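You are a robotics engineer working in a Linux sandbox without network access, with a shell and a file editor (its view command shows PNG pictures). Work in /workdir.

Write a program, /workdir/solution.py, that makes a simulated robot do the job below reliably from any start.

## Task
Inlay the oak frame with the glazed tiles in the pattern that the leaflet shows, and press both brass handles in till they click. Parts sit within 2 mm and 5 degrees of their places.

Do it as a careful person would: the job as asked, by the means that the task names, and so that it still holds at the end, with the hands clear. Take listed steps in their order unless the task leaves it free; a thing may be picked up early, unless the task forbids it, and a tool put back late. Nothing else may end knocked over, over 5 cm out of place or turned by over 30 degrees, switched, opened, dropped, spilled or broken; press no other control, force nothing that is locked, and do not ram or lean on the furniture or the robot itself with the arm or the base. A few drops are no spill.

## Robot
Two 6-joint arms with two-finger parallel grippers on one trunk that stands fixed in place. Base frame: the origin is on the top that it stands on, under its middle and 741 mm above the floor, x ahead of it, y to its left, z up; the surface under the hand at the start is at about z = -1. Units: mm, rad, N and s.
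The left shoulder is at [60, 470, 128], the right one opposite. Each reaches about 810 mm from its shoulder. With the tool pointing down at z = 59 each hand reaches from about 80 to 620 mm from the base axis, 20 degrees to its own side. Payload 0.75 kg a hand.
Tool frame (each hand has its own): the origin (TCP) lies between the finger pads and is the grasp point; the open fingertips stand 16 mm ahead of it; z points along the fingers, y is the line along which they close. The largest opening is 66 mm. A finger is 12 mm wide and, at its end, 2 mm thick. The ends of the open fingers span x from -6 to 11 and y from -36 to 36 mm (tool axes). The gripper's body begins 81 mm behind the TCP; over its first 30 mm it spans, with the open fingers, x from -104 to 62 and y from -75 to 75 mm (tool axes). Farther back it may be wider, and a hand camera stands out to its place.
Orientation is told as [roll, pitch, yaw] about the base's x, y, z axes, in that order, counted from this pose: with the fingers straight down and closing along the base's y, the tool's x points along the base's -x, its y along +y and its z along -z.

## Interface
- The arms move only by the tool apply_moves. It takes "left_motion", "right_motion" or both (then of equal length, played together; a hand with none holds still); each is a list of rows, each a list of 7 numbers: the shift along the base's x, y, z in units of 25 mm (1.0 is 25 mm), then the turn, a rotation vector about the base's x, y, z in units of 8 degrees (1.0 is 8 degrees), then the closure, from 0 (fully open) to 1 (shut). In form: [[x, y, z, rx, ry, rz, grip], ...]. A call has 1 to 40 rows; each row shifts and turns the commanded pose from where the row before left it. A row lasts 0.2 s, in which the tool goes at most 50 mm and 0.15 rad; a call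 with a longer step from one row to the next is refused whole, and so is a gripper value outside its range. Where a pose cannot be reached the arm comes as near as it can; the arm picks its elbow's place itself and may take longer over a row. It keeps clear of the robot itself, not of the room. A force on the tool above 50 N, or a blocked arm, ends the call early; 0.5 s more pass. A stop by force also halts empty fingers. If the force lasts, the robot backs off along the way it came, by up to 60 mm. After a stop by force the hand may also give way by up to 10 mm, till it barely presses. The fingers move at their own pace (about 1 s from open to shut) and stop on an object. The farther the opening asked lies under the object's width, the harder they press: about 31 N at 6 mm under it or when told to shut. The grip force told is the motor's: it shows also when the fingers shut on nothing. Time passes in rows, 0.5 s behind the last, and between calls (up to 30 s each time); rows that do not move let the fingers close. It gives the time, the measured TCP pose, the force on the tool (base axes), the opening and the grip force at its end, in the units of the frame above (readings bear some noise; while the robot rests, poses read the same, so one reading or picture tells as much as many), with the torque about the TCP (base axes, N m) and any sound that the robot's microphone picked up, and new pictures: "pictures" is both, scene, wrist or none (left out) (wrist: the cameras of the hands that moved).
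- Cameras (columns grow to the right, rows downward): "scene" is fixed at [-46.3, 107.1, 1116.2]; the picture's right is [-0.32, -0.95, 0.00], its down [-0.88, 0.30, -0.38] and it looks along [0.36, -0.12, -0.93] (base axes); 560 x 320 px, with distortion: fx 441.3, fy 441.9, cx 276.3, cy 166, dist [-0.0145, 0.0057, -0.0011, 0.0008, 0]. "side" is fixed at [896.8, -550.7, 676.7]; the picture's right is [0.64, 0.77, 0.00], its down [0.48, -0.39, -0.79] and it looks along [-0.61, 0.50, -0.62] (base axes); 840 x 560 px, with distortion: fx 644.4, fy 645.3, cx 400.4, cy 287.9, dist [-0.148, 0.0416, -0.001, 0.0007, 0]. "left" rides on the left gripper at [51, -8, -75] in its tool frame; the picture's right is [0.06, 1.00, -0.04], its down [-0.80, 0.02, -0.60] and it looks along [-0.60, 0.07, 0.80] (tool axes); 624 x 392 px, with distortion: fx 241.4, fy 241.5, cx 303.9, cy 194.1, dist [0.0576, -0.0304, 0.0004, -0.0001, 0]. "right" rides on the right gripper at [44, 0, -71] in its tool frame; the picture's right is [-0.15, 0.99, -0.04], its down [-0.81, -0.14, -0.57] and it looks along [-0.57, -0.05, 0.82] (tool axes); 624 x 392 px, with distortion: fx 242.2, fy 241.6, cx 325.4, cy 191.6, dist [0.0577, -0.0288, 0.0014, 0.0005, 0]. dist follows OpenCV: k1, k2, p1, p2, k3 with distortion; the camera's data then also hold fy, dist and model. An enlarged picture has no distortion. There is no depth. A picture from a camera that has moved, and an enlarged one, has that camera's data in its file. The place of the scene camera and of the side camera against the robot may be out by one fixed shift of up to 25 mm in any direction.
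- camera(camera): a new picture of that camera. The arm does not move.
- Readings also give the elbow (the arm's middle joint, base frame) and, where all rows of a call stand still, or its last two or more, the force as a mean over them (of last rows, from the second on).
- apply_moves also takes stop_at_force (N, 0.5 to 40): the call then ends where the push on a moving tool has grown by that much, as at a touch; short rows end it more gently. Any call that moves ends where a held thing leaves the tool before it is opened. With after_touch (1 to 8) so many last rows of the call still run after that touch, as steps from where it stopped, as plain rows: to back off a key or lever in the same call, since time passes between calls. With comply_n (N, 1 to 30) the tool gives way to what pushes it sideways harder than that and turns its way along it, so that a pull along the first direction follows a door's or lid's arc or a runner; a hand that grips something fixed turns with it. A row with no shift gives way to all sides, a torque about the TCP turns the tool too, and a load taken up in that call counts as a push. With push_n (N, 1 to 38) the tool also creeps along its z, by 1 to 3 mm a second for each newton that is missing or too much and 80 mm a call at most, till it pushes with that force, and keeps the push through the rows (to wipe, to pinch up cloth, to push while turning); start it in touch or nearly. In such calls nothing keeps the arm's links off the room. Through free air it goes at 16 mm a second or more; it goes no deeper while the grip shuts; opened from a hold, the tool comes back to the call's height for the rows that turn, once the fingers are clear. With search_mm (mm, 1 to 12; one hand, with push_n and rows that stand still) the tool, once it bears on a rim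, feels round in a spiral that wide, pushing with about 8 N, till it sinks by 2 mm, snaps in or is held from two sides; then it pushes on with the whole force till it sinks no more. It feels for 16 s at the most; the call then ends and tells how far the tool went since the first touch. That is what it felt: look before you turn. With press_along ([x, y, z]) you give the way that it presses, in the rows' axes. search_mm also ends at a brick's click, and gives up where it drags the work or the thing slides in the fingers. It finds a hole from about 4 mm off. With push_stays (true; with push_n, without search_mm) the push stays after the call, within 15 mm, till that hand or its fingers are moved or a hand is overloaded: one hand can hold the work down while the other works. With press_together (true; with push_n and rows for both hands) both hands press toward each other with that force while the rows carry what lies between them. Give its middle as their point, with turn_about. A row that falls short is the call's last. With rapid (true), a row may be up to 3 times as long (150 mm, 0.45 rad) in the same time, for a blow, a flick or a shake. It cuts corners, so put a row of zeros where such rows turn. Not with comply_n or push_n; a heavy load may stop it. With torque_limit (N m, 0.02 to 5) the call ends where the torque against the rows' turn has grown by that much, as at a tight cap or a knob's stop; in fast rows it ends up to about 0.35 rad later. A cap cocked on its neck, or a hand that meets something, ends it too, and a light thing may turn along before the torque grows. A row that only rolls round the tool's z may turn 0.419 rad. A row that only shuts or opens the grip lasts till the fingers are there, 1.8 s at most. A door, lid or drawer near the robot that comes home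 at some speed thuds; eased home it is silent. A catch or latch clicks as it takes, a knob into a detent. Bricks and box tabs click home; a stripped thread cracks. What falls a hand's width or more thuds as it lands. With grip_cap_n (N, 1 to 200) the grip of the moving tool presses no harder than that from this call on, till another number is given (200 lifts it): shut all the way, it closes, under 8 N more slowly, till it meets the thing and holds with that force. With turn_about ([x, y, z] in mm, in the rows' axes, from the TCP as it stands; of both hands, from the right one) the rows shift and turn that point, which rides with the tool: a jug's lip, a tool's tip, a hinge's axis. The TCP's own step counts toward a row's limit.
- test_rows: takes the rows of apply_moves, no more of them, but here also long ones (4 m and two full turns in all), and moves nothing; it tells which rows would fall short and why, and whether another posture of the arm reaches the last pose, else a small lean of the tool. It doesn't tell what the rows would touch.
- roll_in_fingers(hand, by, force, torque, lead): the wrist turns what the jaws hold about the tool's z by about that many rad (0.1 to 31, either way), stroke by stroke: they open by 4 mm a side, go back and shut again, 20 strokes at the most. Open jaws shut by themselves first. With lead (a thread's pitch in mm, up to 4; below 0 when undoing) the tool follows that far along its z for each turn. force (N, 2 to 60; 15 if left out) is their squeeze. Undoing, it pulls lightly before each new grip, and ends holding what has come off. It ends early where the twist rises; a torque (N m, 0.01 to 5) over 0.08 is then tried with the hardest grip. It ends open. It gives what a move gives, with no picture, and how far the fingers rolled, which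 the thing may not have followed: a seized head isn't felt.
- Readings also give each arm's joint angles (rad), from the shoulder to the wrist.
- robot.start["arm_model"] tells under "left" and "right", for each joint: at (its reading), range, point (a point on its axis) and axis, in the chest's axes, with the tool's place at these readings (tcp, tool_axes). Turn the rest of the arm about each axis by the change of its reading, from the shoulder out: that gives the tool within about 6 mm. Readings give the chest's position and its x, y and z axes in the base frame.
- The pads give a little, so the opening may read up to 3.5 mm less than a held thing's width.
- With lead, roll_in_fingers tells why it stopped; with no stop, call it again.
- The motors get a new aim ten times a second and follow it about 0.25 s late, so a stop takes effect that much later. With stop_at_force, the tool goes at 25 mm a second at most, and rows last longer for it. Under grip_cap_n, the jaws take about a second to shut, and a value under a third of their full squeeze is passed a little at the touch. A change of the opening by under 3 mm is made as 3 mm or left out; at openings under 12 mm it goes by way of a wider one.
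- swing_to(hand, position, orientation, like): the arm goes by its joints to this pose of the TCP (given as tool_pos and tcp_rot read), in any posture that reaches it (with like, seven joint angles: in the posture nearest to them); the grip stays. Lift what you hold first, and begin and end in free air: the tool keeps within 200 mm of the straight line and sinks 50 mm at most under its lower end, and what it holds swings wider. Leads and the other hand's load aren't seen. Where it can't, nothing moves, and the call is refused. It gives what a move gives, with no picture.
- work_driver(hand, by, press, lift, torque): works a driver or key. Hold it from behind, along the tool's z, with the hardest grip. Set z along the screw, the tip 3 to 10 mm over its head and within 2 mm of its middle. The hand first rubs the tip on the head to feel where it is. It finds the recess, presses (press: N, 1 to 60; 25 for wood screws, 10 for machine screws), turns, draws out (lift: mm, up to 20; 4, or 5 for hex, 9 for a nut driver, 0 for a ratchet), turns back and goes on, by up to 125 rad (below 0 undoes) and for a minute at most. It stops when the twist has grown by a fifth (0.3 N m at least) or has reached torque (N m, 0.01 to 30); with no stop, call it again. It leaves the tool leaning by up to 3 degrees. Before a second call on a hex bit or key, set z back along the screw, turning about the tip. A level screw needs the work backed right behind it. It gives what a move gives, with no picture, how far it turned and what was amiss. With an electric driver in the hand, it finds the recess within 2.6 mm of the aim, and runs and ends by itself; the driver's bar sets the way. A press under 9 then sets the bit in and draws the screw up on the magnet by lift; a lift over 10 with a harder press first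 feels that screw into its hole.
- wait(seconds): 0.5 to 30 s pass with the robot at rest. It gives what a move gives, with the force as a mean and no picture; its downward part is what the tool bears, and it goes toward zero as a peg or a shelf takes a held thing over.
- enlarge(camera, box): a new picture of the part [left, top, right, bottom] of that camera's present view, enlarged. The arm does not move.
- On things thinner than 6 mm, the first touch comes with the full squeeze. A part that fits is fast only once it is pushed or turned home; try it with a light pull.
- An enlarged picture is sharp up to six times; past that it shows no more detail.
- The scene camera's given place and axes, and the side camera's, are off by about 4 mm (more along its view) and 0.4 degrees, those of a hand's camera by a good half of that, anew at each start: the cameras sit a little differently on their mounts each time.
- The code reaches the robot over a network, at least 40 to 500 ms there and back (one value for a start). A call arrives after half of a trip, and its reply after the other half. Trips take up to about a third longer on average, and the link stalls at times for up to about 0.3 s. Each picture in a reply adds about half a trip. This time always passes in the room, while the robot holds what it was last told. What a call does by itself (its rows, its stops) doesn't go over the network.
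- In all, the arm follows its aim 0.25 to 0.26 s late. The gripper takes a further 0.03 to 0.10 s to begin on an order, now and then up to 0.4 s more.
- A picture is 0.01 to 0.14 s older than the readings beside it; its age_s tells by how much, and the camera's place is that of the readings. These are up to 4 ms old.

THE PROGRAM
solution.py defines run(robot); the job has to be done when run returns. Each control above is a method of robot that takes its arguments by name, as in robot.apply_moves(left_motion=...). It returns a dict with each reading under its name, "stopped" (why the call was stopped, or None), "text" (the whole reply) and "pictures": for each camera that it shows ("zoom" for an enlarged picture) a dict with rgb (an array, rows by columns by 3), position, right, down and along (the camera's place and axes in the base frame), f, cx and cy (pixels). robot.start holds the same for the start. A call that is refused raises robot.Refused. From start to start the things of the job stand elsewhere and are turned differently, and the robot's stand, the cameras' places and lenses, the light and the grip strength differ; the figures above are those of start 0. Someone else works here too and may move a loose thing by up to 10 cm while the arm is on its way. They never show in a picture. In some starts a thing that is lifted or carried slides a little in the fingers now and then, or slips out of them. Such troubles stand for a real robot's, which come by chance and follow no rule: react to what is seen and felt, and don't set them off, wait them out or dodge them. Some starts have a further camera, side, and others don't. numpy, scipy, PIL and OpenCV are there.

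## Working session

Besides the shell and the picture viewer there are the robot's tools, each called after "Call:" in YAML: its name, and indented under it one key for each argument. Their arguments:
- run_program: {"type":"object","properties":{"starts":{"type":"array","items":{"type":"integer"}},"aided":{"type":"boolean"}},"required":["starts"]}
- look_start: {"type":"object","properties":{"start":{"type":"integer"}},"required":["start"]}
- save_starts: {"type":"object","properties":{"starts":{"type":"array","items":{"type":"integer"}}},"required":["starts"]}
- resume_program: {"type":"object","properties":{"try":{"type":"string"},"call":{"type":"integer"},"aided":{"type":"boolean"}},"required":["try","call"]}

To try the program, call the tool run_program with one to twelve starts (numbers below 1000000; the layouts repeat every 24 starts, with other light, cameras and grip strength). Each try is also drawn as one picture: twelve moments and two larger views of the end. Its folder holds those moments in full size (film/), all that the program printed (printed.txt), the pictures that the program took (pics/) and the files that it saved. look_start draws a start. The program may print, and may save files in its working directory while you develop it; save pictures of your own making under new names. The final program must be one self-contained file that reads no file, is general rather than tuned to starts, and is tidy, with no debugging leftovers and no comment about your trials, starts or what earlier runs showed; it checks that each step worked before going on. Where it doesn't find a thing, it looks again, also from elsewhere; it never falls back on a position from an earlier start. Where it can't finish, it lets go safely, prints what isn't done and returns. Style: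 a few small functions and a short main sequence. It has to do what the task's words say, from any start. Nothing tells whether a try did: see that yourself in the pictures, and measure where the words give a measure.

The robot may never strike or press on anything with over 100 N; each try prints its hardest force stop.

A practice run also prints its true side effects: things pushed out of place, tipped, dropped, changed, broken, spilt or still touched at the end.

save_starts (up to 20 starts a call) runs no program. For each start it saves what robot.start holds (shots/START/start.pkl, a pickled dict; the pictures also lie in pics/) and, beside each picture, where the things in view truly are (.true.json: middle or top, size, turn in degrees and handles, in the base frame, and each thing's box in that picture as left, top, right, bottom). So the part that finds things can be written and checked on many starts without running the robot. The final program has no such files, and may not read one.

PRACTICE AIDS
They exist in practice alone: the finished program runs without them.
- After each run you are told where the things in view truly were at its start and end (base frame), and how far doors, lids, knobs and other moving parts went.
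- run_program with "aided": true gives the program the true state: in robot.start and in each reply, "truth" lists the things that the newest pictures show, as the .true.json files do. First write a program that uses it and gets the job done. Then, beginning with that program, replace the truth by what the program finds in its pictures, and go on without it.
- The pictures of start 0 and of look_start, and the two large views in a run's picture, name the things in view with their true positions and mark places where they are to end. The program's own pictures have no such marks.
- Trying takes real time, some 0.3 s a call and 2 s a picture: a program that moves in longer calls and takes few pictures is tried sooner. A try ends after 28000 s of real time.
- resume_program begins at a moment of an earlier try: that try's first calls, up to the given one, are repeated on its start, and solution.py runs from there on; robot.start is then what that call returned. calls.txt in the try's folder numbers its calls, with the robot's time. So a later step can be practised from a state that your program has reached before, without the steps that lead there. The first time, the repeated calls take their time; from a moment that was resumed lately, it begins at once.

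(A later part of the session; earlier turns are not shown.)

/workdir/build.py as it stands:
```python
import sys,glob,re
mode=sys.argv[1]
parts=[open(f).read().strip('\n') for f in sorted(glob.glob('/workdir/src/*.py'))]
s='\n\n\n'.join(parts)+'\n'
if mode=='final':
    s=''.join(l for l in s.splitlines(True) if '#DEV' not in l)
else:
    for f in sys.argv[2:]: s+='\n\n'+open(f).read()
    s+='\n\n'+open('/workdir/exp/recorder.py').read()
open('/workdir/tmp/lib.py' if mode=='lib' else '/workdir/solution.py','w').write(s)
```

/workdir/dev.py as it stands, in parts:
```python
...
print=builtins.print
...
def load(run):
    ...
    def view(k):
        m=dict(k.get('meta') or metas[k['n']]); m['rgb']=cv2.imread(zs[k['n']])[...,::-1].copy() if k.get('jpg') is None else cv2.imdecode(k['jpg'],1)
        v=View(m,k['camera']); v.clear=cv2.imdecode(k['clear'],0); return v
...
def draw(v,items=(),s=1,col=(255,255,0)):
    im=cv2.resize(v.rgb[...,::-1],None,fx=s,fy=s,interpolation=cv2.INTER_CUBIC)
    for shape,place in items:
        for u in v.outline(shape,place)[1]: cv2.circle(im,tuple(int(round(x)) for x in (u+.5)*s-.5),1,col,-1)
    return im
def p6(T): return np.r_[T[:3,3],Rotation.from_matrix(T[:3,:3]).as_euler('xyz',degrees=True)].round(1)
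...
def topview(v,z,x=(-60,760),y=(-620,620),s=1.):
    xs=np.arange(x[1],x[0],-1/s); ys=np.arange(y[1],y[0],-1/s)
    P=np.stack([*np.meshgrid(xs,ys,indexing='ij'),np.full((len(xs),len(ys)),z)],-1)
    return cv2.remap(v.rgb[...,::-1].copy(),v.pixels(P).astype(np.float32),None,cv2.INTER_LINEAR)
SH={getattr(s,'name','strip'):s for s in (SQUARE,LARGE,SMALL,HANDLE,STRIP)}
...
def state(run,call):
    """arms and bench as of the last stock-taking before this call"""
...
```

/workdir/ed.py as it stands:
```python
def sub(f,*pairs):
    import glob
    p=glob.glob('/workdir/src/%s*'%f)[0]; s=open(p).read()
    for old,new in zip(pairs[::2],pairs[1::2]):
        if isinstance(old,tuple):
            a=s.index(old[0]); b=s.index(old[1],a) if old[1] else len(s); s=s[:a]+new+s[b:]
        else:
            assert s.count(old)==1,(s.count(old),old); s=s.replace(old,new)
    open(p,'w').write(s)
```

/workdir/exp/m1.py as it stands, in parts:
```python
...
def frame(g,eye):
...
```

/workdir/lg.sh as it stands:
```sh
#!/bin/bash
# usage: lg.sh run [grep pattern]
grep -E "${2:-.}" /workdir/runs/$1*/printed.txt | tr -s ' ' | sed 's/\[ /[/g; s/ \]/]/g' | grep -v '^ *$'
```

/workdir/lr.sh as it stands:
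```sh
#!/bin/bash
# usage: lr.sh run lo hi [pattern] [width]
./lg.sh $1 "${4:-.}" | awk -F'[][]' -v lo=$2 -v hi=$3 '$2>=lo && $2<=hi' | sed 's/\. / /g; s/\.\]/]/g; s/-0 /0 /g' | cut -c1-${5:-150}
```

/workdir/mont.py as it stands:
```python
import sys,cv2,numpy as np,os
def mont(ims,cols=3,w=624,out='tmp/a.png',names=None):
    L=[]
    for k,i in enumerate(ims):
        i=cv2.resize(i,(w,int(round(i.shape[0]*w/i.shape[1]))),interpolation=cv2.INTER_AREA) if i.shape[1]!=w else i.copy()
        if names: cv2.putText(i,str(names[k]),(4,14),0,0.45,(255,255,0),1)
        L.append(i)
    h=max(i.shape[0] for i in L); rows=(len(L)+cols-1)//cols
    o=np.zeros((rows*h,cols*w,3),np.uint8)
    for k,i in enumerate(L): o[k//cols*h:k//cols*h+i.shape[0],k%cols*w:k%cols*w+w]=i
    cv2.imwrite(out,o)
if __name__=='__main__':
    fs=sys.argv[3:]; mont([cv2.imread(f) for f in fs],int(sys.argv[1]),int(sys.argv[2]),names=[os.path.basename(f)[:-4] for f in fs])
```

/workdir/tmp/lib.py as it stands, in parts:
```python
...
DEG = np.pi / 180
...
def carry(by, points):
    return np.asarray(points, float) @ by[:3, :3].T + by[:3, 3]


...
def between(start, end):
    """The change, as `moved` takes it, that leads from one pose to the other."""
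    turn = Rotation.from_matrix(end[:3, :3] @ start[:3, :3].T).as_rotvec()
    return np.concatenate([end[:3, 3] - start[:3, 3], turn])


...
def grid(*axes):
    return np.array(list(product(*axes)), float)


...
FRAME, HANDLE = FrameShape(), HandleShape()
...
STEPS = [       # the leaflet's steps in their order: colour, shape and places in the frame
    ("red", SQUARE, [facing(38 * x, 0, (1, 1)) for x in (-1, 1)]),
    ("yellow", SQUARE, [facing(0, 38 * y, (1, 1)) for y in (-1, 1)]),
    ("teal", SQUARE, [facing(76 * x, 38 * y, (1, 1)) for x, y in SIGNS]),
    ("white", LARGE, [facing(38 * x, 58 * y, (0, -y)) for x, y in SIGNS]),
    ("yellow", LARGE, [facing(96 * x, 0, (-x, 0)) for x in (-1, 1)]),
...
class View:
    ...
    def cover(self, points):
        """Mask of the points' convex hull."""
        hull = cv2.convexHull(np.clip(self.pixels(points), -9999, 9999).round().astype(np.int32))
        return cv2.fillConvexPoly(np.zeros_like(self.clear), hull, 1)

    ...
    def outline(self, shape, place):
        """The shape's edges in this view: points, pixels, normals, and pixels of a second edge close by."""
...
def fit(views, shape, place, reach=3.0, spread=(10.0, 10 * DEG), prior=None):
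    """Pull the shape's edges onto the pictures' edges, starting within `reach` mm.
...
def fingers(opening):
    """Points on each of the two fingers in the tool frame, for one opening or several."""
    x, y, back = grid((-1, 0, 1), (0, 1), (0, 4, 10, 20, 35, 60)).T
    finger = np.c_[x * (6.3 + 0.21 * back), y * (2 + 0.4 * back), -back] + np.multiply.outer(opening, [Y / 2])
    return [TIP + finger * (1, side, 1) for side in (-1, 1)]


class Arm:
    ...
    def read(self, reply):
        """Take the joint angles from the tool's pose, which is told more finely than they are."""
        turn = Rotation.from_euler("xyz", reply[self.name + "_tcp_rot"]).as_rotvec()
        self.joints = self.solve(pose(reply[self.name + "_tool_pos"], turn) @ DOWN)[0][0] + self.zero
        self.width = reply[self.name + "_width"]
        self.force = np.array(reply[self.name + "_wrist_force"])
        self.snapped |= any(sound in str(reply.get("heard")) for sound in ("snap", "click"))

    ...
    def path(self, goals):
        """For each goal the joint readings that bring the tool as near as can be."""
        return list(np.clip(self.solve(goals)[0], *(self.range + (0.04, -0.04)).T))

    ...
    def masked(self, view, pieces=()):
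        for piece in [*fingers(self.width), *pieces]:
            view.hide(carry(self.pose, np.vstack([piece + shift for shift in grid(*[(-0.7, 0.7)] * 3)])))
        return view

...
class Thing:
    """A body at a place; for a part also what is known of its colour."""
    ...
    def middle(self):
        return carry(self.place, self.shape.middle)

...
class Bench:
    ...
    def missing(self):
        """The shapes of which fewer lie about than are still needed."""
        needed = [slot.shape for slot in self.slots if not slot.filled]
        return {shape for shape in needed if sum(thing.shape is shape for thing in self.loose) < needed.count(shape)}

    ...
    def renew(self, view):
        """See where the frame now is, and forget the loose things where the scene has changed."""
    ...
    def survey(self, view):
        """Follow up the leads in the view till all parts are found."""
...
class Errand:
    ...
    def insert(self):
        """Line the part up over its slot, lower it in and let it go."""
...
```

```bash
cd /workdir && cat > exp/t_wide.py <<'E'
import sys; sys.path.insert(0,"/workdir")
from dev import *
ims=[];names=[]
for a in sys.argv[1:]:
    run,call=a.split(':'); st,rec,K,view=load(run)
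    k=[k for k in K if k['tag']=='wide' and k['call']<=int(call)][-1]
    v=view(k); v.blockers=[Thing(sh,k['nominal']@p) for (sh,p),f in zip([(sh,p) for _,sh,ps in STEPS for p in ps],k['filled']) if f]
    pl,found=fit([v],FRAME,k['nominal'],4,(1.0,0.2*DEG))
    n=v.outline(FRAME,pl)[2]
    print(a,round(found,2),len(n),np.linalg.eigvalsh(n.T@n).round(1),(between(k['nominal'],pl)*[1,1,1,57,57,57]).round(1))
    ims.append(draw(v,[(FRAME,k['frame'])])); names.append(a)
mont(ims,3,624,names=names)
E
python3 exp/t_wide.py 020_start72:857 020_start73:780 020_start75:1246 020_start75:1304 020_start85:1053 020_start85:1546
```

```text
020_start72:857 0.34 134 [42.2 91.8] [-0.2  0.1  0.1 -0.  -0.  -0. ]
020_start73:780 0.33 160 [ 47.4 112.6] [ 0.3  0.2  0.1  0.1  0.  -0. ]
020_start75:1246 0.33 66 [30. 36.] [ 0.4  0.1  0.2 -0.   0.   0.1]
020_start75:1304 0.36 67 [29.3 37.7] [ 0.2  0.4  0.   0.  -0.   0.1]
020_start85:1053 0.2 487 [166.5 320.5] [ 0.8 -0.5  0.3 -0.   0.3 -0.3]
020_start85:1546 0.42 136 [47.5 88.5] [ 1.3  2.9  1.   0.1 -0.   0.1]
```

View /workdir/tmp/a.png

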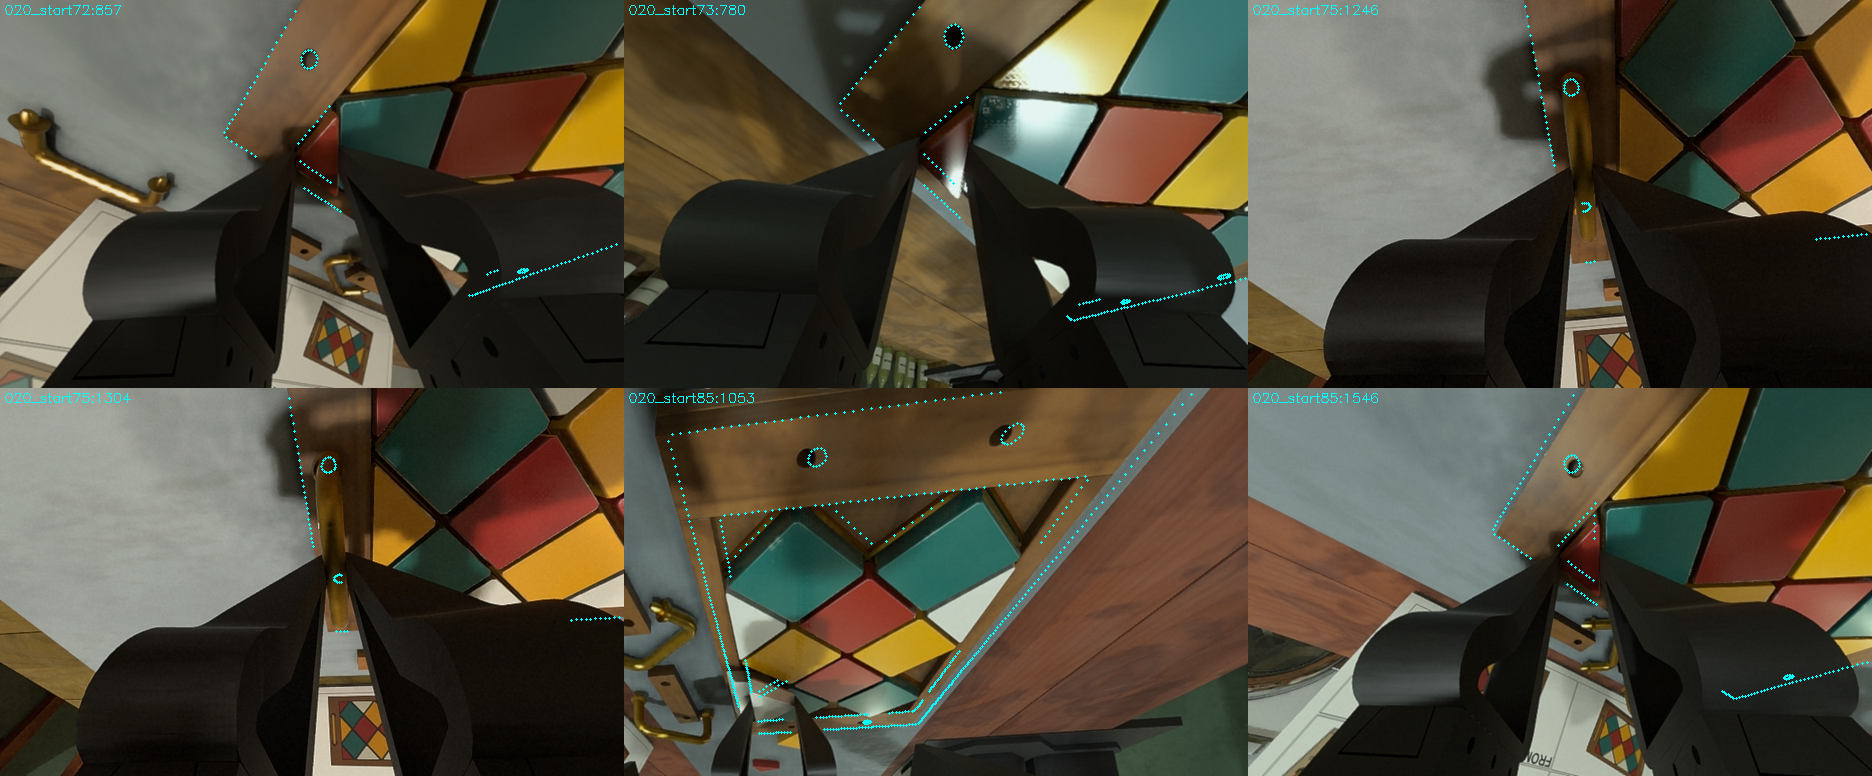

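```bash
cd /workdir && cat > exp/t_mask.py <<'E'
import sys; sys.path.insert(0,"/workdir")
from dev import *
ims=[];names=[]
def knuckles(w):
    return [grid((-10, 24), side * (w / 2 + np.array([9, 60])), (-42, -70)) for side in (-1, 1)]
for run in ['020_start72','020_start75']:
    st,rec,K,view=load(run); arms,b=state(run,400); got=set()
    for k in K:
        if k['tag']!='wide': continue
        r=[q[2] for q in rec[:k['call']] if isinstance(q[2],dict) and 'left_tool_pos' in q[2]][-1]
        name=rec[k['call']-1][1]['camera']; a=arms[name=='right']; a.read(r); v=view(k)
        if v.f>260: continue
        key=(name,int(np.digitize(a.width,[15,45])))
        if key in got or (run[-1]=='2')!=(name=='left'): continue
        got.add(key); v.clear[:]=1; a.masked(v)
        im=(255*(v.rgb[...,::-1]/255.)**.5).astype(np.uint8).copy()
        cv2.drawContours(im,cv2.findContours(1-v.clear,cv2.RETR_LIST,1)[0],-1,(0,255,255),1)
        for p in knuckles(a.width): cv2.drawContours(im,cv2.findContours(v.cover(carry(a.pose,p)),cv2.RETR_LIST,1)[0],-1,(255,0,255),1)
        ims.append(im); names.append('%s %.0f'%(name,a.width))
mont(ims,3,520,names=names)
E
python3 exp/t_mask.py
```

```text
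(no output)
```

View /workdir/tmp/a.png

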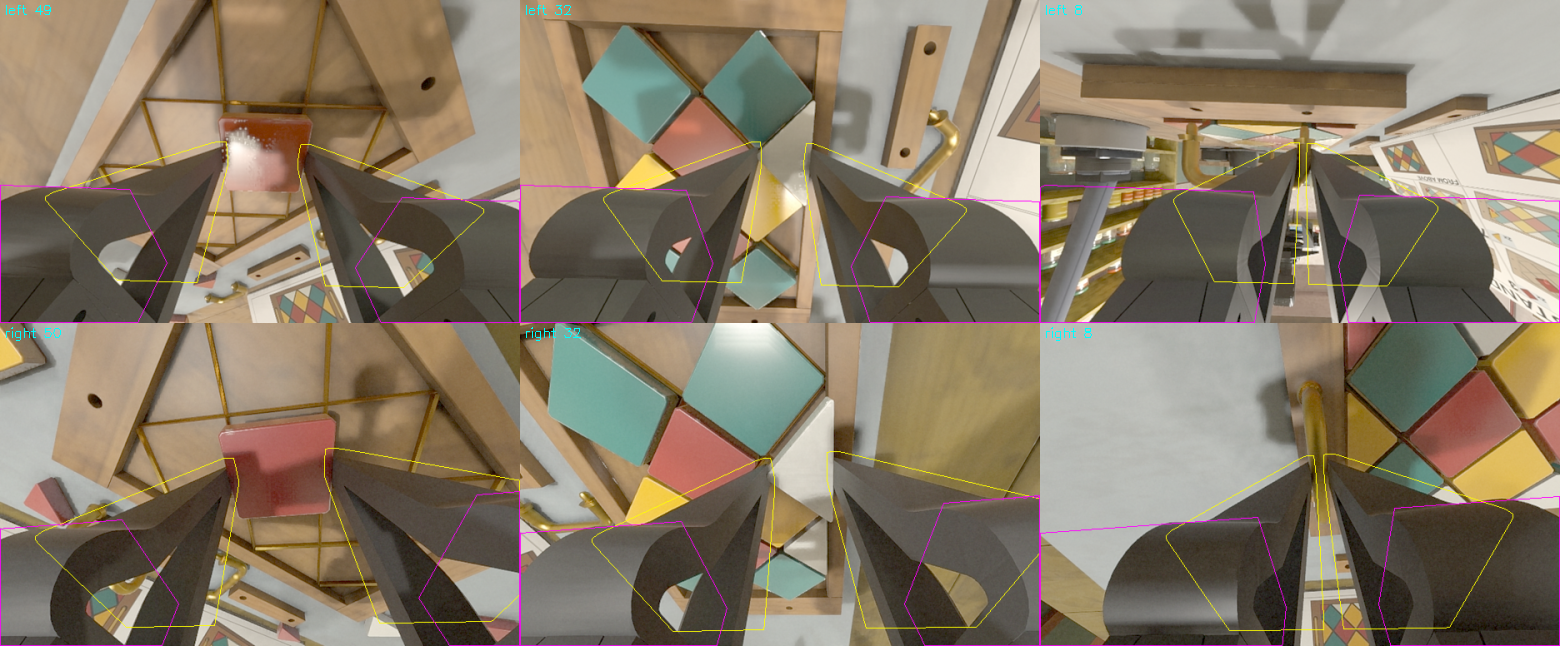

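```bash
cd /workdir && python3 - <<'E'
from ed import sub
sub('30','''        for piece in [*fingers(self.width), *pieces]:
''','''        knuckles = [grid((-10, 24), side * (self.width / 2 + np.array([9, 48])), (-42, -72)) for side in (-1, 1)]
        for piece in [*fingers(self.width), *knuckles, *pieces]:
''')
sub('50','min(found, shown) < 0.35','min(found, shown) < 0.18')
E
./lr.sh 020_start85 545 1260 'NEXT|TROUBLE|plan|slid|SEAT|renew|missing|gripped|inspect' 150
```

```text
[547] SEAT white large triangle at [-38 58] 0.6 0.3 [0.3 -0.1 0.2 -0.2 0 0.4] F1.00 [0 -0.1 -0.5]|F0.97 [-1.4 0.4 -0.7]
[547] NEXT white large triangle [494 380.4 12.2 0 0 -125] [-0.05 0.09]
[552] inspect l 0.98 [492.4 380 12 0 0 -125.1] [-0.1 0.1 0.5 -0.3 0.4 0] [-0.1 0.06]
[552] plan 0 left cost 2.8 pick [494.3 382.7 34.8 0 0 54.9] [0 0 0] put [374.6 109.3 43.8 0 0 -89.8]
[555] inspect l 0.98 [494.4 379.5 12 0 0 -125.5] [-0.1 -0.2 1 0.1 -1 0] [-0.1 0.07]
[555] plan 0 left cost 2.3 pick [496.3 382.2 34.8 0 0 54.5] [0 0 0] put [374.6 109.3 43.8 0 0 -89.8]
[562] gripped [-0.1 -0.1 -0.19] 31.2 32.4 [1.8 0.6 0.5]
[566] TROUBLE the left arm was stopped: stopped in row 24 (left hand): the held thing left the tool; the commanded ['insert', 'bring', 'go', 'follow',
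[590] renew 0.69 [0 0 0 0 0 0]
[590] missing ['large triangle']
[597] missing ['large triangle']
[606] missing ['large triangle']
[615] missing []
[615] NEXT white large triangle [110.4 -166.5 0.3 0 0 -84.2] [-0.04 -0.01]
[620] inspect r 0.98 [111 -170.9 0 0 0 -84.2] [0 0 0.1 0.3 0 0] [-0.02 0.14]
[620] plan 0 right cost 4.5 pick [110.5 -165.4 22.1 0 8 95.8] [0 0 0] put [375 31.1 43.1 0 8 -89.8]
[623] inspect r 0.98 [112.6 -169.7 0 0 0 -84.2] [0 -0.1 0.5 0.2 0.2 -0] [-0.05 0.06]
[623] plan 0 right cost 4.0 pick [112.1 -164.3 22.2 0 8 95.8] [0 0 0] put [375 31.1 43.1 0 8 -89.8]
[628] gripped [0.51 -0.08 0.27] 31.2 32.4 [-0.1 1.2 2]
[670] SEAT white large triangle at [-38 -58] 0.55 0.7 [-0.2 -0.2 0.4 -0.5 0.1 0.5] F0.89 [-0.4 1 -0.7]|F0.89 [-1.7 0.7 -0.3]
[670] NEXT white large triangle [555.1 320.2 0.1 0 0 -132.8] [0.33 0.25]
[675] inspect l 0.63 [542.6 318.7 14.4 -88.5 -48.4 179.4] [1.3 0.3 -4.7 0 0 0] [0.33 0.24]
[683] slide [12.5 70.91 0] [543.6 316.2 32 -0.1 16.3 119.8] [0.2 0.4 4.3]
[684] slid [10.8 71.6 -4.2 0.1 0.6 -0.2] [-7 -0.7 -0.1]
[688] TROUBLE a large triangle is not where it was seen ['approach', 'draw_out', 'look_over', 'inspect']
[711] renew 0.69 [0.1 0 0 0 0 0]
[711] missing ['large triangle']
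[718] missing ['large triangle']
[727] missing ['large triangle']
[736] missing ['large triangle']
[745] missing ['large triangle']
[754] missing ['large triangle']
[763] missing []
[763] NEXT white large triangle [246.7 483.5 12.2 0 0 176.5] [-0.04 0.07]
[768] inspect l 0.98 [245.3 482.9 12 0 0 176.8] [-0.1 0.1 0.6 0 0.1 -0] [-0.1 0.07]
[768] plan 0 left cost 2.8 pick [248.6 482.8 34.8 0 0 -3.2] [0 0 0] put [374.6 109.3 43.8 0 0 -89.8]
[771] inspect l 0.97 [245.7 482.4 12 0 0 176.5] [-0.1 -0.1 0.6 -1.2 -0.3 -0] [-0.06 0.11]
[776] gripped [0.31 0.47 -0.87] 31.2 32.4 [0 0.4 2.3]
[903] TROUBLE the large triangle could not be lined up ['insert', 'align']
[933] renew 0.68 [4.7 -0.5 0 0 0 -0.3]
[933] missing []
[933] NEXT white large triangle [248.4 484 12.3 0 0 175.1] [-0.04 0.06]
[936] inspect l 0.98 [247.3 483.5 12 0 0 175.8] [-0.3 -0.1 1.2 -0.9 -0.2 -0] [-0.1 0.08]
[936] plan 0 left cost 3.0 pick [252.8 483.1 34.2 0 8 -4.2] [0 0 0] put [379.5 106.3 43.1 0 8 -90.1]
[942] gripped [-0.12 0.16 0.29] 31.2 32.4 [0.8 -0.5 0]
[1053] TROUBLE the frame is not where it was ['insert', 'align', 'measure', 'frame_views', 'correction']
[1083] renew 0.67 [5.7 -1 0 0 0 -0.6]
[1083] missing ['large triangle']
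[1090] missing []
[1090] NEXT white large triangle [247.9 483.6 12.3 0 0 175.2] [-0.04 0.07]
[1093] inspect l 0.98 [246.9 482.8 12 0 0 175.9] [0 0 0.5 -0.8 -0.7 0] [-0.09 0.07]
[1093] plan 0 left cost 4.4 pick [250.2 482.5 34.8 0 0 -4.1] [0 0 0] put [269.7 114.9 43.8 0 0 89.3]
[1096] inspect l 0.98 [246.6 482.8 11.9 0 0 175.6] [-0.3 0 0.9 -0.6 0.1 0] [-0.06 0.12]
[1101] gripped [0.35 0.03 -0.24] 31.2 32.4 [1.8 0.2 6.7]
[1146] SEAT white large triangle at [38 58] 0.82 1.02 [0.5 -0.1 0.6 0.9 -0.2 0.4] F0.68 [0.2 -0.3 -0.2]|F0.85 [0.6 -1.3 -0.7]
[1146] NEXT white large triangle [399.2 107.8 30 -31 -3.9 88.5] [-0.09 0.07]
[1151] inspect l 0.91 [399.4 107.1 29.3 -28.4 -2.9 88.2] [0 0 -0.1 0 0 0] [-0.09 0.06]
[1151] plan 0 left cost 11.2 pick [388.5 103.1 49.2 28.4 2.9 -91.8] [0 3 -3.1] put [385.6 106.9 43.8 0 0 -90.7]
[1154] inspect l 0.98 [398.5 107.7 29.4 -28.5 0.7 87.2] [0.4 -0.3 -0.8 0 0 0] [-0.09 0.07]
[1154] plan 0 left cost 9.9 pick [387.5 105.1 49.4 28.5 -0.7 -92.8] [0 3 -3.1] put [385.6 106.9 43.8 0 0 -90.7]
[1159] gripped [0.18 0.24 -0.91] 23.2 32.4 [-2.6 4.4 1.3]
[1161] Trying again: the large triangle was not gripped well
[1161] TROUBLE the large triangle was not gripped well ['pick']
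[1184] renew 0.66 [0.2 0 0 0 0 -0]
[1184] missing ['large triangle']
[1191] missing []
[1191] NEXT white large triangle [403.6 105.3 21.1 0 0 88.7] [-0.09 0.06]
[1194] inspect l 0.98 [402.9 106.8 31.8 0 0 88.3] [-0.2 -0.1 0.1 -0.8 1.7 0] [-0.1 0.06]
[1194] plan 0 left cost 2.7 pick [402.8 103.5 54.6 0 0 -91.7] [0 0 0] put [385.6 106.9 43.8 0 0 -90.7]
[1197] inspect l 0.98 [403.8 107.4 32 0 0 88.9] [0 0 0 -0.1 -0.1 -0] [-0.08 0.1]
[1197] plan 0 left cost 1.6 pick [403.7 104.1 54.8 0 0 -91.1] [0 0 0] put [385.6 106.9 43.8 0 0 -90.7]
[1203] gripped [0.58 0.17 0.44] 31.2 32.4 [-0.4 1 1.9]
[1236] SEAT white large triangle at [38 -58] 0.24 0.75 [-0.1 0 0.4 0.6 0 0.3] F0.93 [0.1 0 0.1]|F0.95 [-0.1 0.5 0.5]
[1236] NEXT yellow large triangle [363 269.3 12 0 0 -83.3] [0.24 1.75]
[1241] inspect l 0.98 [363.3 268.8 11.9 0 0 -83.5] [-0.6 0.7 2.3 0.3 1.4 -0] [0.24 1.61]
[1241] plan 0 left cost 2.9 pick [363.6 265.5 34.7 0 0 -83.5] [0 0 0] put [325 168.9 43.8 0 0 179.3]
[1244] inspect l 0.98 [362.5 269.7 12 0 0 -83.3] [0.2 0.1 0.8 -1 -1.7 0] [0.25 1.68]
[1244] plan 0 left cost 2.6 pick [362.9 266.4 34.8 0 0 -83.3] [0 0 0] put [325 168.9 43.8 0 0 179.3]
[1252] gripped [-0.4 0.1 -0.39] 31.2 32.4 [-1.6 1.3 -0.6]
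```

```bash
cd /workdir && cat sh.py; cat > sc.py <<'E'
import sys
from dev import *
# top views of scene scans: run call [x0 x1 y0 y1 scale] ...
run=sys.argv[1]; st,rec,K,view=load(run); ims=[];names=[]
box=[float(a) for a in sys.argv[2].split(',')]
for call in sys.argv[3:]:
    k=[k for k in K if k['tag'] in('scan','hscan') and k['call']<=int(call)][-1]; v=view(k); v.clear[:]=1
    s=[q for q in K if q['tag']=='stock' and q['call']>=k['call']]
    if s: v.rgb=draw(v,[(SH[n],p) for n,p,_,_ in s[0]['loose']],col=(255,0,255))[...,::-1]
    ims.append(topview(v,K[0]['frame'][2,3],box[:2],box[2:4],box[4])); names.append(k['call'])
mont(ims,min(len(ims),1900//ims[0].shape[1]),ims[0].shape[1],names=names)
E
python3 sc.py 020_start85 150,620,-60,560,1 590 933 1184; ./lr.sh 020_start85 776 830 'measure|lowered' 170
```

```text
import sys; sys.path.insert(0,"/workdir")
from dev import *
a=sys.argv; r=float(a[2]); ims=[];names=[]
for q in a[3:]:
    lo,hi=(q.split('-')*2)[:2]; i,n=shots(a[1],int(lo),int(hi),r,380); ims+=i; names+=n
mont(ims,min(4,len(ims)),380,names=names)
[798] measure [-4.1 -3.1 20.3 -0.2 -0.2 -0.3] held [-0.2 -0.1 0.3 -0.1 0 -0.3] F0.89 [0.4 -0.9 -0]|F0.90 [-0.7 0.2 0.9]
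[813] measure [-4.6 -4.1 19.7 -0.4 -0.1 -0.4] held [-0.3 0 0.2 -0.1 0 -0.3] F0.90 [1.2 -0.4 -0]|F0.94 [0 0 0.9]
[828] measure [-3.2 -3.6 20.2 -0.1 0.2 -1.5] held [-0.3 -0.2 0.1 0 0 0.1] F0.78 [0.8 -0.5 -0.4]|F0.93 [0.5 0 0.8]
```

View /workdir/tmp/a.png

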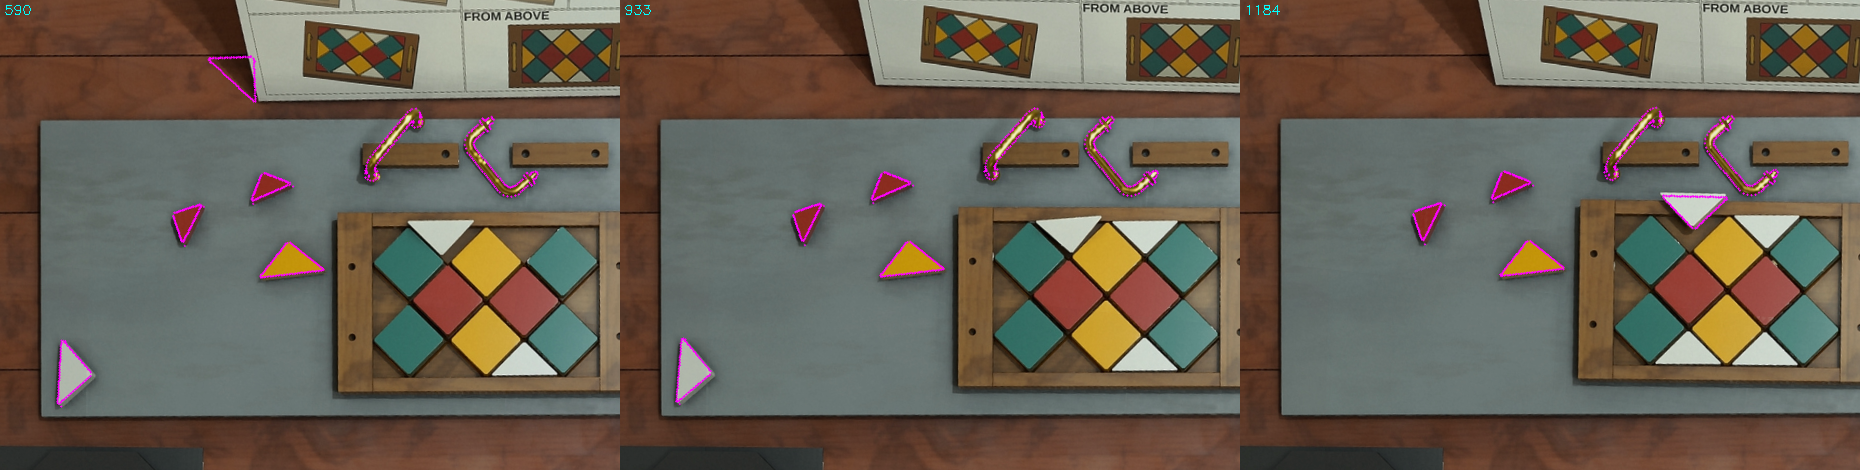

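```bash
cd /workdir && for s in 72 73 75 80 81 85; do ./lg.sh 020_start$s 'NEXT|inspect' | awk '/NEXT/{n=$3 $4} /\] inspect/{ if ($4<0.9) printf "%s%s:%s ", $1, n, $4}'; echo; done; ./lr.sh 020_start72 440 520 'NEXT|TROUBLE|plan|slid|renew|missing|gripped|inspect' 140;  ./lr.sh 020_start72 585 650 'NEXT|TROUBLE|plan|slid|renew|missing|gripped|inspect|track|again' 140; python3 sh.py 020_start72 60 450-468 595-603
```

```text
[132]redsquare:0.86 [409]tealsquare:0.89 [1030]redsmall:0.89 [1143]brasshandle:0.87 
[88]redsquare:0.81 [415]tealsquare:0.63 [1067]brasshandle:0.84 
[1279]brasshandle:0.76 [1338]brasshandle:0.78 
[899]brasshandle:0.89 [935]brasshandle:0.87 [979]brasshandle:0.86 [1075]brasshandle:0.78 
[867]redsmall:0.79 [932]redsmall:0.87 [1068]brasshandle:0.83 [1071]brasshandle:0.88 
[675]whitelarge:0.63 [1490]redsmall:0.83 
[453] NEXT white large triangle [189.7 409.6 -0.5 0 0 87.3] [0.06 0.15]
[458] inspect l 0.98 [190.3 410.6 -0.6 0 0 87.2] [-0.7 0.1 1.9 -0.1 2.3 0] [0.06 0.13]
[463] slide [0 -100 0] [195.4 415.6 27.2 0.1 0.1 -0.1] [0.8 -0.5 5.4]
[464] slid [0.5 -99 0.9 0.4 0 -0.2] [-2.5 2.5 0.6]
[468] TROUBLE a large triangle is not where it was seen ['approach', 'draw_out', 'look_over', 'inspect']
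[491] renew 0.87 [0 -0.1 0 0 0 -0]
[491] missing []
[491] NEXT white large triangle [190.8 356 -0.5 0 0 87.7] [0.07 0.14]
[494] inspect l 0.98 [191.6 357.5 -0.6 0 0 87.8] [-0.6 0.3 1.8 -0.2 2.1 0] [0.06 0.13]
[494] plan 0 left cost 7.2 pick [191.3 350 20.7 0 16 -92.2] [0 -3 0] put [376.5 67.7 41.7 0 16 -91.5]
[497] inspect l 0.98 [192.2 357.6 -0.6 0 0 88] [0.1 0.2 1.2 0.7 -1.4 0] [0.08 0.18]
[503] gripped [0.16 0.49 -0.05] 31.5 32.4 [-0.3 0.1 -0.6]
[592] track 0.96 0.96 [0 0 0 0.1 0 0]
[592] NEXT white large triangle [342.6 -252.4 11.8 0 0 167.2] [0.05 0.02]
[597] inspect r 0.93 [340 -252.1 11.4 0 0 167.5] [-0.2 -1.2 3.6 -3.5 1.6 -0] [0.04 0.16]
[597] plan 0 right cost 2.8 pick [343.2 -252.8 34.2 0 0 -12.5] [0 0 0] put [258.9 5.6 43.2 0 0 88.5]
[600] inspect r 0.96 [340.8 -252 11.4 0 0 167.3] [-0.4 0.1 1.2 0.5 0.4 0] [0.08 0.25]
[602] track 0.04 0.11 [-0.6 -3.3 -2.3 3 3.6 -3.3]
[602] Trying again: the large triangle was lost from sight
[602] TROUBLE the large triangle was lost from sight ['pick', 'look_again', 'track']
[625] renew 0.85 [-0.1 -0.1 0 0 0 -0]
[625] missing []
[625] NEXT white large triangle [337.7 -185.7 11.8 0 0 164.3] [0.05 0.02]
[628] inspect r 0.98 [336.5 -186.8 11.4 0 0 164] [-0.5 -0.8 3.1 -2.2 0.4 0] [0.07 0.24]
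[628] plan 0 right cost 2.6 pick [339.7 -187.8 34.2 0 0 -16] [0 0 0] put [258.9 5.6 43.2 0 0 88.5]
[631] inspect r 0.98 [336.5 -185.7 11.4 0 0 163.9] [-0.3 -0.2 1.2 -2.4 0.1 0] [0.07 0.24]
[631] plan 0 right cost 2.3 pick [339.7 -186.6 34.2 0 0 -16.1] [0 0 0] put [258.9 5.6 43.2 0 0 88.5]
[633] track 0.93 0.94 [-0.1 -0.4 0.4 -2.5 -0.7 -0.2]
[633] again [0 -0.1 -0.2 0 0 -0.3]
[636] gripped [0.29 0.13 -0.51] 31.6 32.4 [0.9 1.5 4.4]
[638] track 0.91 0.93 [0 -0.1 0.2 -1 -0.7 -0.1]
[638] again [0.4 0 -0.1 0 0 -0.2]
[647] track 0.91 0.92 [0 0 -0.1 -0.6 -0.3 0.5]
```

View /workdir/tmp/a.png

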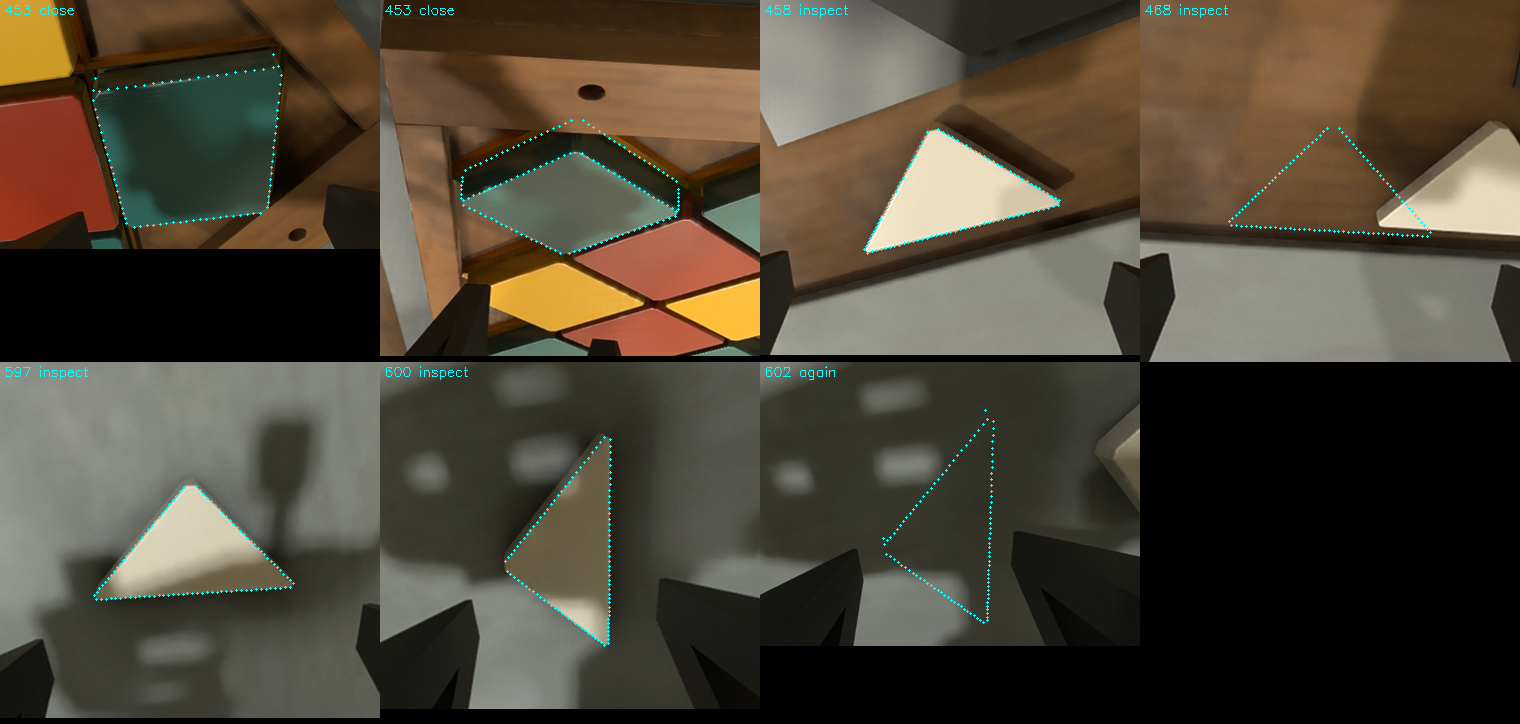

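```bash
cd /workdir && ./lr.sh 020_start80 890 1000 'NEXT|TROUBLE|plan|slid|renew|missing|gripped|inspect|again' 140; ./lr.sh 020_start73 410 420 'NEXT|inspect' 140;  ./lr.sh 020_start73 722 760 'NEXT|inspect|TROU' 140; python3 sh.py 020_start80 65 899-910 935-946 979-990; cp tmp/a.png tmp/b.png; python3 sh.py 020_start73 60 88 415-418 732
```

```text
[896] renew 0.64 [0.1 -0.1 0 0 0 0]
[896] missing []
[896] NEXT brass handle [472.7 64.2 11.7 95 0 -30.9] [0.19 0.53]
[899] inspect l 0.89 [475.5 62.4 11.4 95 0 -30.9] [1.2 -0.4 -2.7 0 -0.2 -0] [0.23 0.63]
[899] plan 1 left cost 40.5 pick [452 44 18 -1 0 -30.9] [0 0 -3.5] put [368.9 236.3 17.8 -1 0 45]
[901] again [-0.3 0 0.2 -0.8 0.9 -0.4]
[908] gripped [-1.96 -0.19 -8.14] 18.4 8.7 [-4 4.8 14.2]
[910] Trying again: the handle was not gripped well
[910] TROUBLE the handle was not gripped well ['pick']
[932] renew 0.64 [0.2 -0.1 0 0 0 0]
[932] missing []
[932] NEXT brass handle [472.9 64.1 11.5 95 0 -31] [0.2 0.53]
[935] inspect l 0.87 [475.1 62.6 11.4 95 0 -30.9] [1.3 -0.4 -3 -0.6 0 0] [0.23 0.64]
[935] plan 1 left cost 40.6 pick [451.6 44.2 18 -1 0 -30.9] [0 0 -3.5] put [368.9 236.3 17.8 -1 0 45]
[937] again [-0.9 0 0.2 -0.9 1 -0.5]
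[945] gripped [-1.25 -0.1 -8.14] 18.4 8.7 [-8.8 8.9 9.8]
[947] Trying again: the handle was not gripped well
[947] TROUBLE the handle was not gripped well ['pick']
[969] renew 0.64 [0.2 -0.2 0 0 0 0]
[969] missing ['handle']
[976] missing []
[976] NEXT brass handle [474.9 63.8 11.4 95 0 -30.7] [0.18 0.62]
[979] inspect l 0.86 [475.8 63.4 11.4 95 0 -30.8] [0.4 -0.7 -2.2 -0.3 0.2 -0] [0.2 0.66]
[979] plan 1 left cost 42.0 pick [458.7 41.1 17.9 1 0 149.2] [0 3 -3.5] put [378.8 258.3 17.8 1 0 -45]
[982] inspect l 0.94 [477.1 62.1 11.3 95 0 -30.8] [-0.4 0.5 -1.6 0.9 0.4 -0] [0.24 0.66]
[982] plan 1 left cost 43.0 pick [464.5 37.1 18.2 -1 -8 -30.7] [0 0 -5.6] put [281.3 246.8 18.2 -1 -8 -44.9]
[985] inspect l 0.9 [475.5 62.4 11.3 95 0 -30.8] [1.1 -0.1 -2 -0.5 0.6 -0] [0.23 0.62]
[987] again [-0.5 0.2 0.3 -0.8 0.6 -0.2]
[995] gripped [0.11 -0.25 -0.82] 7.9 8.7 [-8.7 8 -0.3]
[997] again [-0.9 -0.4 -0.1 0.4 0.1 -0]
[410] NEXT teal square [239.2 607.6 24.1 -86 5 -88.7] [0.12 0.4]
[415] inspect l 0.63 [257.3 623.4 -2.9 0 0 -88.8] [-1.4 -2 6.7 -1 -1.6 0] [0.54 0.55]
[415] NEXT teal square [458.9 399.7 8.6 0 0 46.8] [-0.6 0.05]
[418] inspect l 0.96 [459.6 400.6 9.1 0 0 46.3] [-0.3 -0.4 0.1 -3.9 2 0] [-0.72 0.01]
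[724] NEXT red small triangle [440.9 -246.8 9.4 0 0 91.1] [0 0]
[729] inspect r 0.98 [442 -246.3 9.1 0 0 91] [-0.4 -0.5 1.3 -1 2.2 -0] [0.83 0.67]
[732] TROUBLE a small triangle is not where it was seen ['approach', 'inspect']
[755] NEXT red small triangle [456.9 194.5 9.5 0 0 118.9] [0.78 0.5]
[758] inspect l 0.98 [456.7 194.5 9.2 0 0 118.4] [-0.5 -0.4 1 -4.8 3.1 0] [0.58 0.29]
```

View /workdir/tmp/a.png

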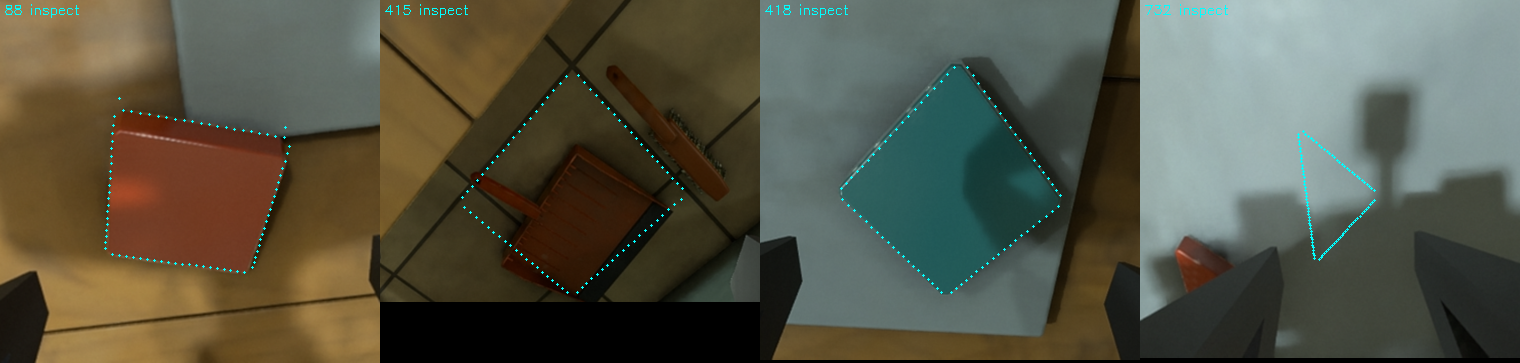

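View /workdir/tmp/b.png

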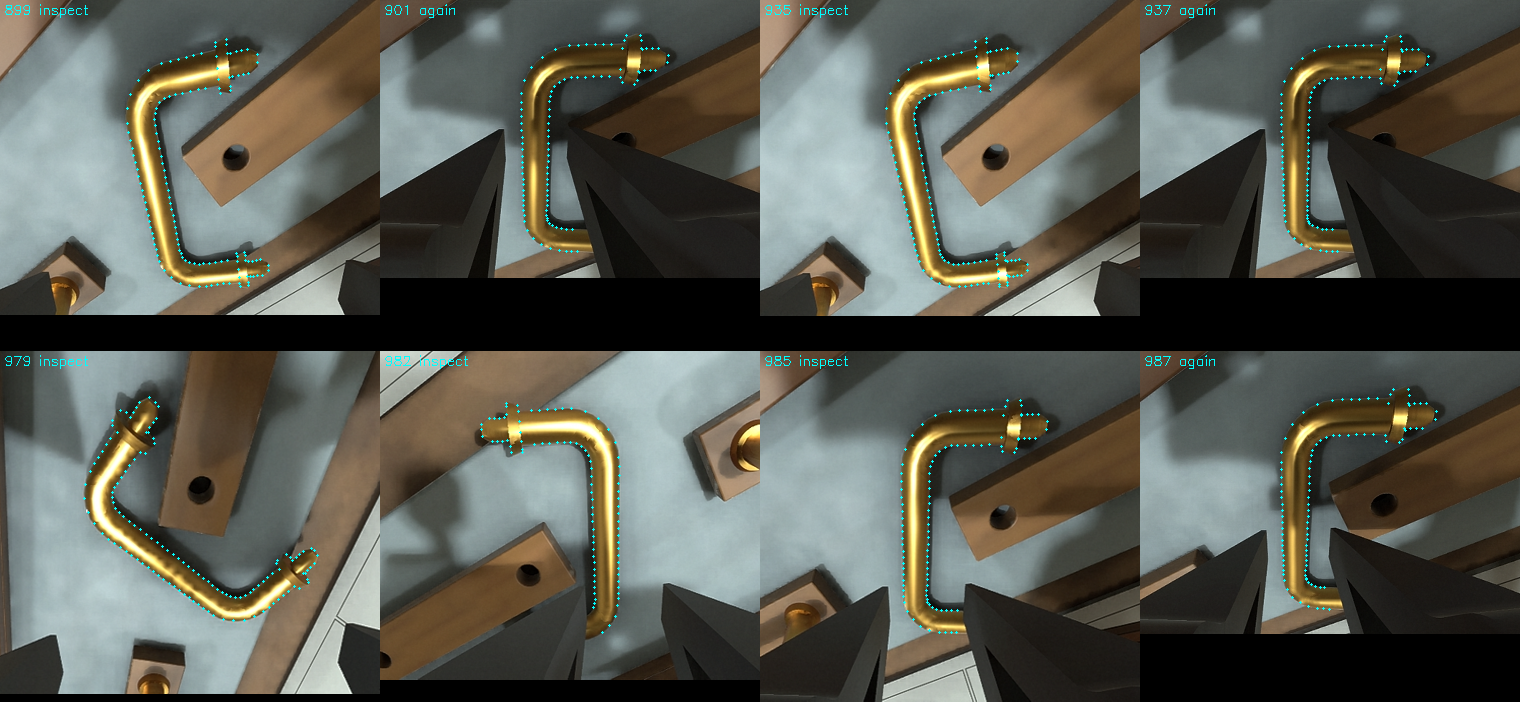

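```bash
cd /workdir && cat > exp/t_resurvey.py <<'E'
import sys; sys.path.insert(0,"/workdir")
from dev import *
import dev
from multiprocessing import Pool
def go(a):
    run,call=a.split(':'); call=int(call)
    st,rec,K,view=load(run); S=[k for k in K if k['tag']=='scan' and k['call']<=call]; k=S[-1]
    arms,b=state(run,k['call']-1); b.frame.place=K[0]['frame']
    lo=b.loose; b.renew(view(S[-2])); b.loose=lo
    for s,f in zip(b.slots,k['filled']): s.filled=f
    v=view(k); b.renew(v); n=len(b.loose); c=[0]; r0=recognise
    def spy(*a): c[0]+=1; return r0(*a)
    dev.recognise=spy; t=time.time(); b.survey(v); dev.recognise=r0
    print(a,'leads',c[0],'%.0fs'%(time.time()-t),[s.name for s in b.missing()],[(t.shape.name,p6(t.place).round().tolist(),round(float(t.score),2)) for t in b.loose[n:]],'DOUBT',[(t.shape.name[:2],t.middle[:2].round().tolist(),round(float(t.score),2)) for t in b.doubtful if t.score>.65])
if len(sys.argv)==2: dev.VERBOSE=1
cv2.setNumThreads(1)
with Pool(2) as p: p.map(go,sys.argv[1:])
E
OMP_NUM_THREADS=1 python3 exp/t_resurvey.py 020_start85:590 2>&1 | tr -s ' ' | grep -v strength | tr '\n' ' ' | cut -c1-1500
```

```text
(no output)
```

```bash
cd /workdir && sed -i "s/t.score>.65\])/t.score>.65],flush=True)/" exp/t_resurvey.py; OMP_NUM_THREADS=1 python3 exp/t_resurvey.py 020_start85:590 2>&1 | tr -s ' ' | grep -v strength | tr '\n' ' ' | cut -c1-1500
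```

```text
 renew 0.98 [ 0.1 0. 0. -0. -0. 0. ]  renew 0.7 [ 0. 0. -0. -0. -0. 0.]  lead [468. -25. 12.]  lead [467. 25. 12.]  lead [467. 125. 12.]  lead [467. 175. 12.]  lead [ 509. -568. -0.]  lead [ 635. -557. -0.]  lead [ 359. -552. -0.]  lead [ 201. -570. -0.]  lead [125. 638. -0.]  lead [ 333. -572. -0.]  lead [ 482. -545. -0.]  lead [235. 214. 30.]  lead [ 212. -545. -0.]  lead [ 264. -507. -0.]  lead [392. -32. 21.]  lead [ 348. -512. -0.]  lead [ 517. -541. -0.]  lead [244. -48. 30.]  lead [451. -44. 12.]  lead [ 480. -577. -0.]  lead [116. -94. -0.]  lead [ 183. -262. -0.]  lead [ 190. -576. -0.] 020_start85:590 leads 23 23s ['large triangle'] [] DOUBT [('sm', [123.0, 635.0], 0.71)] 
```

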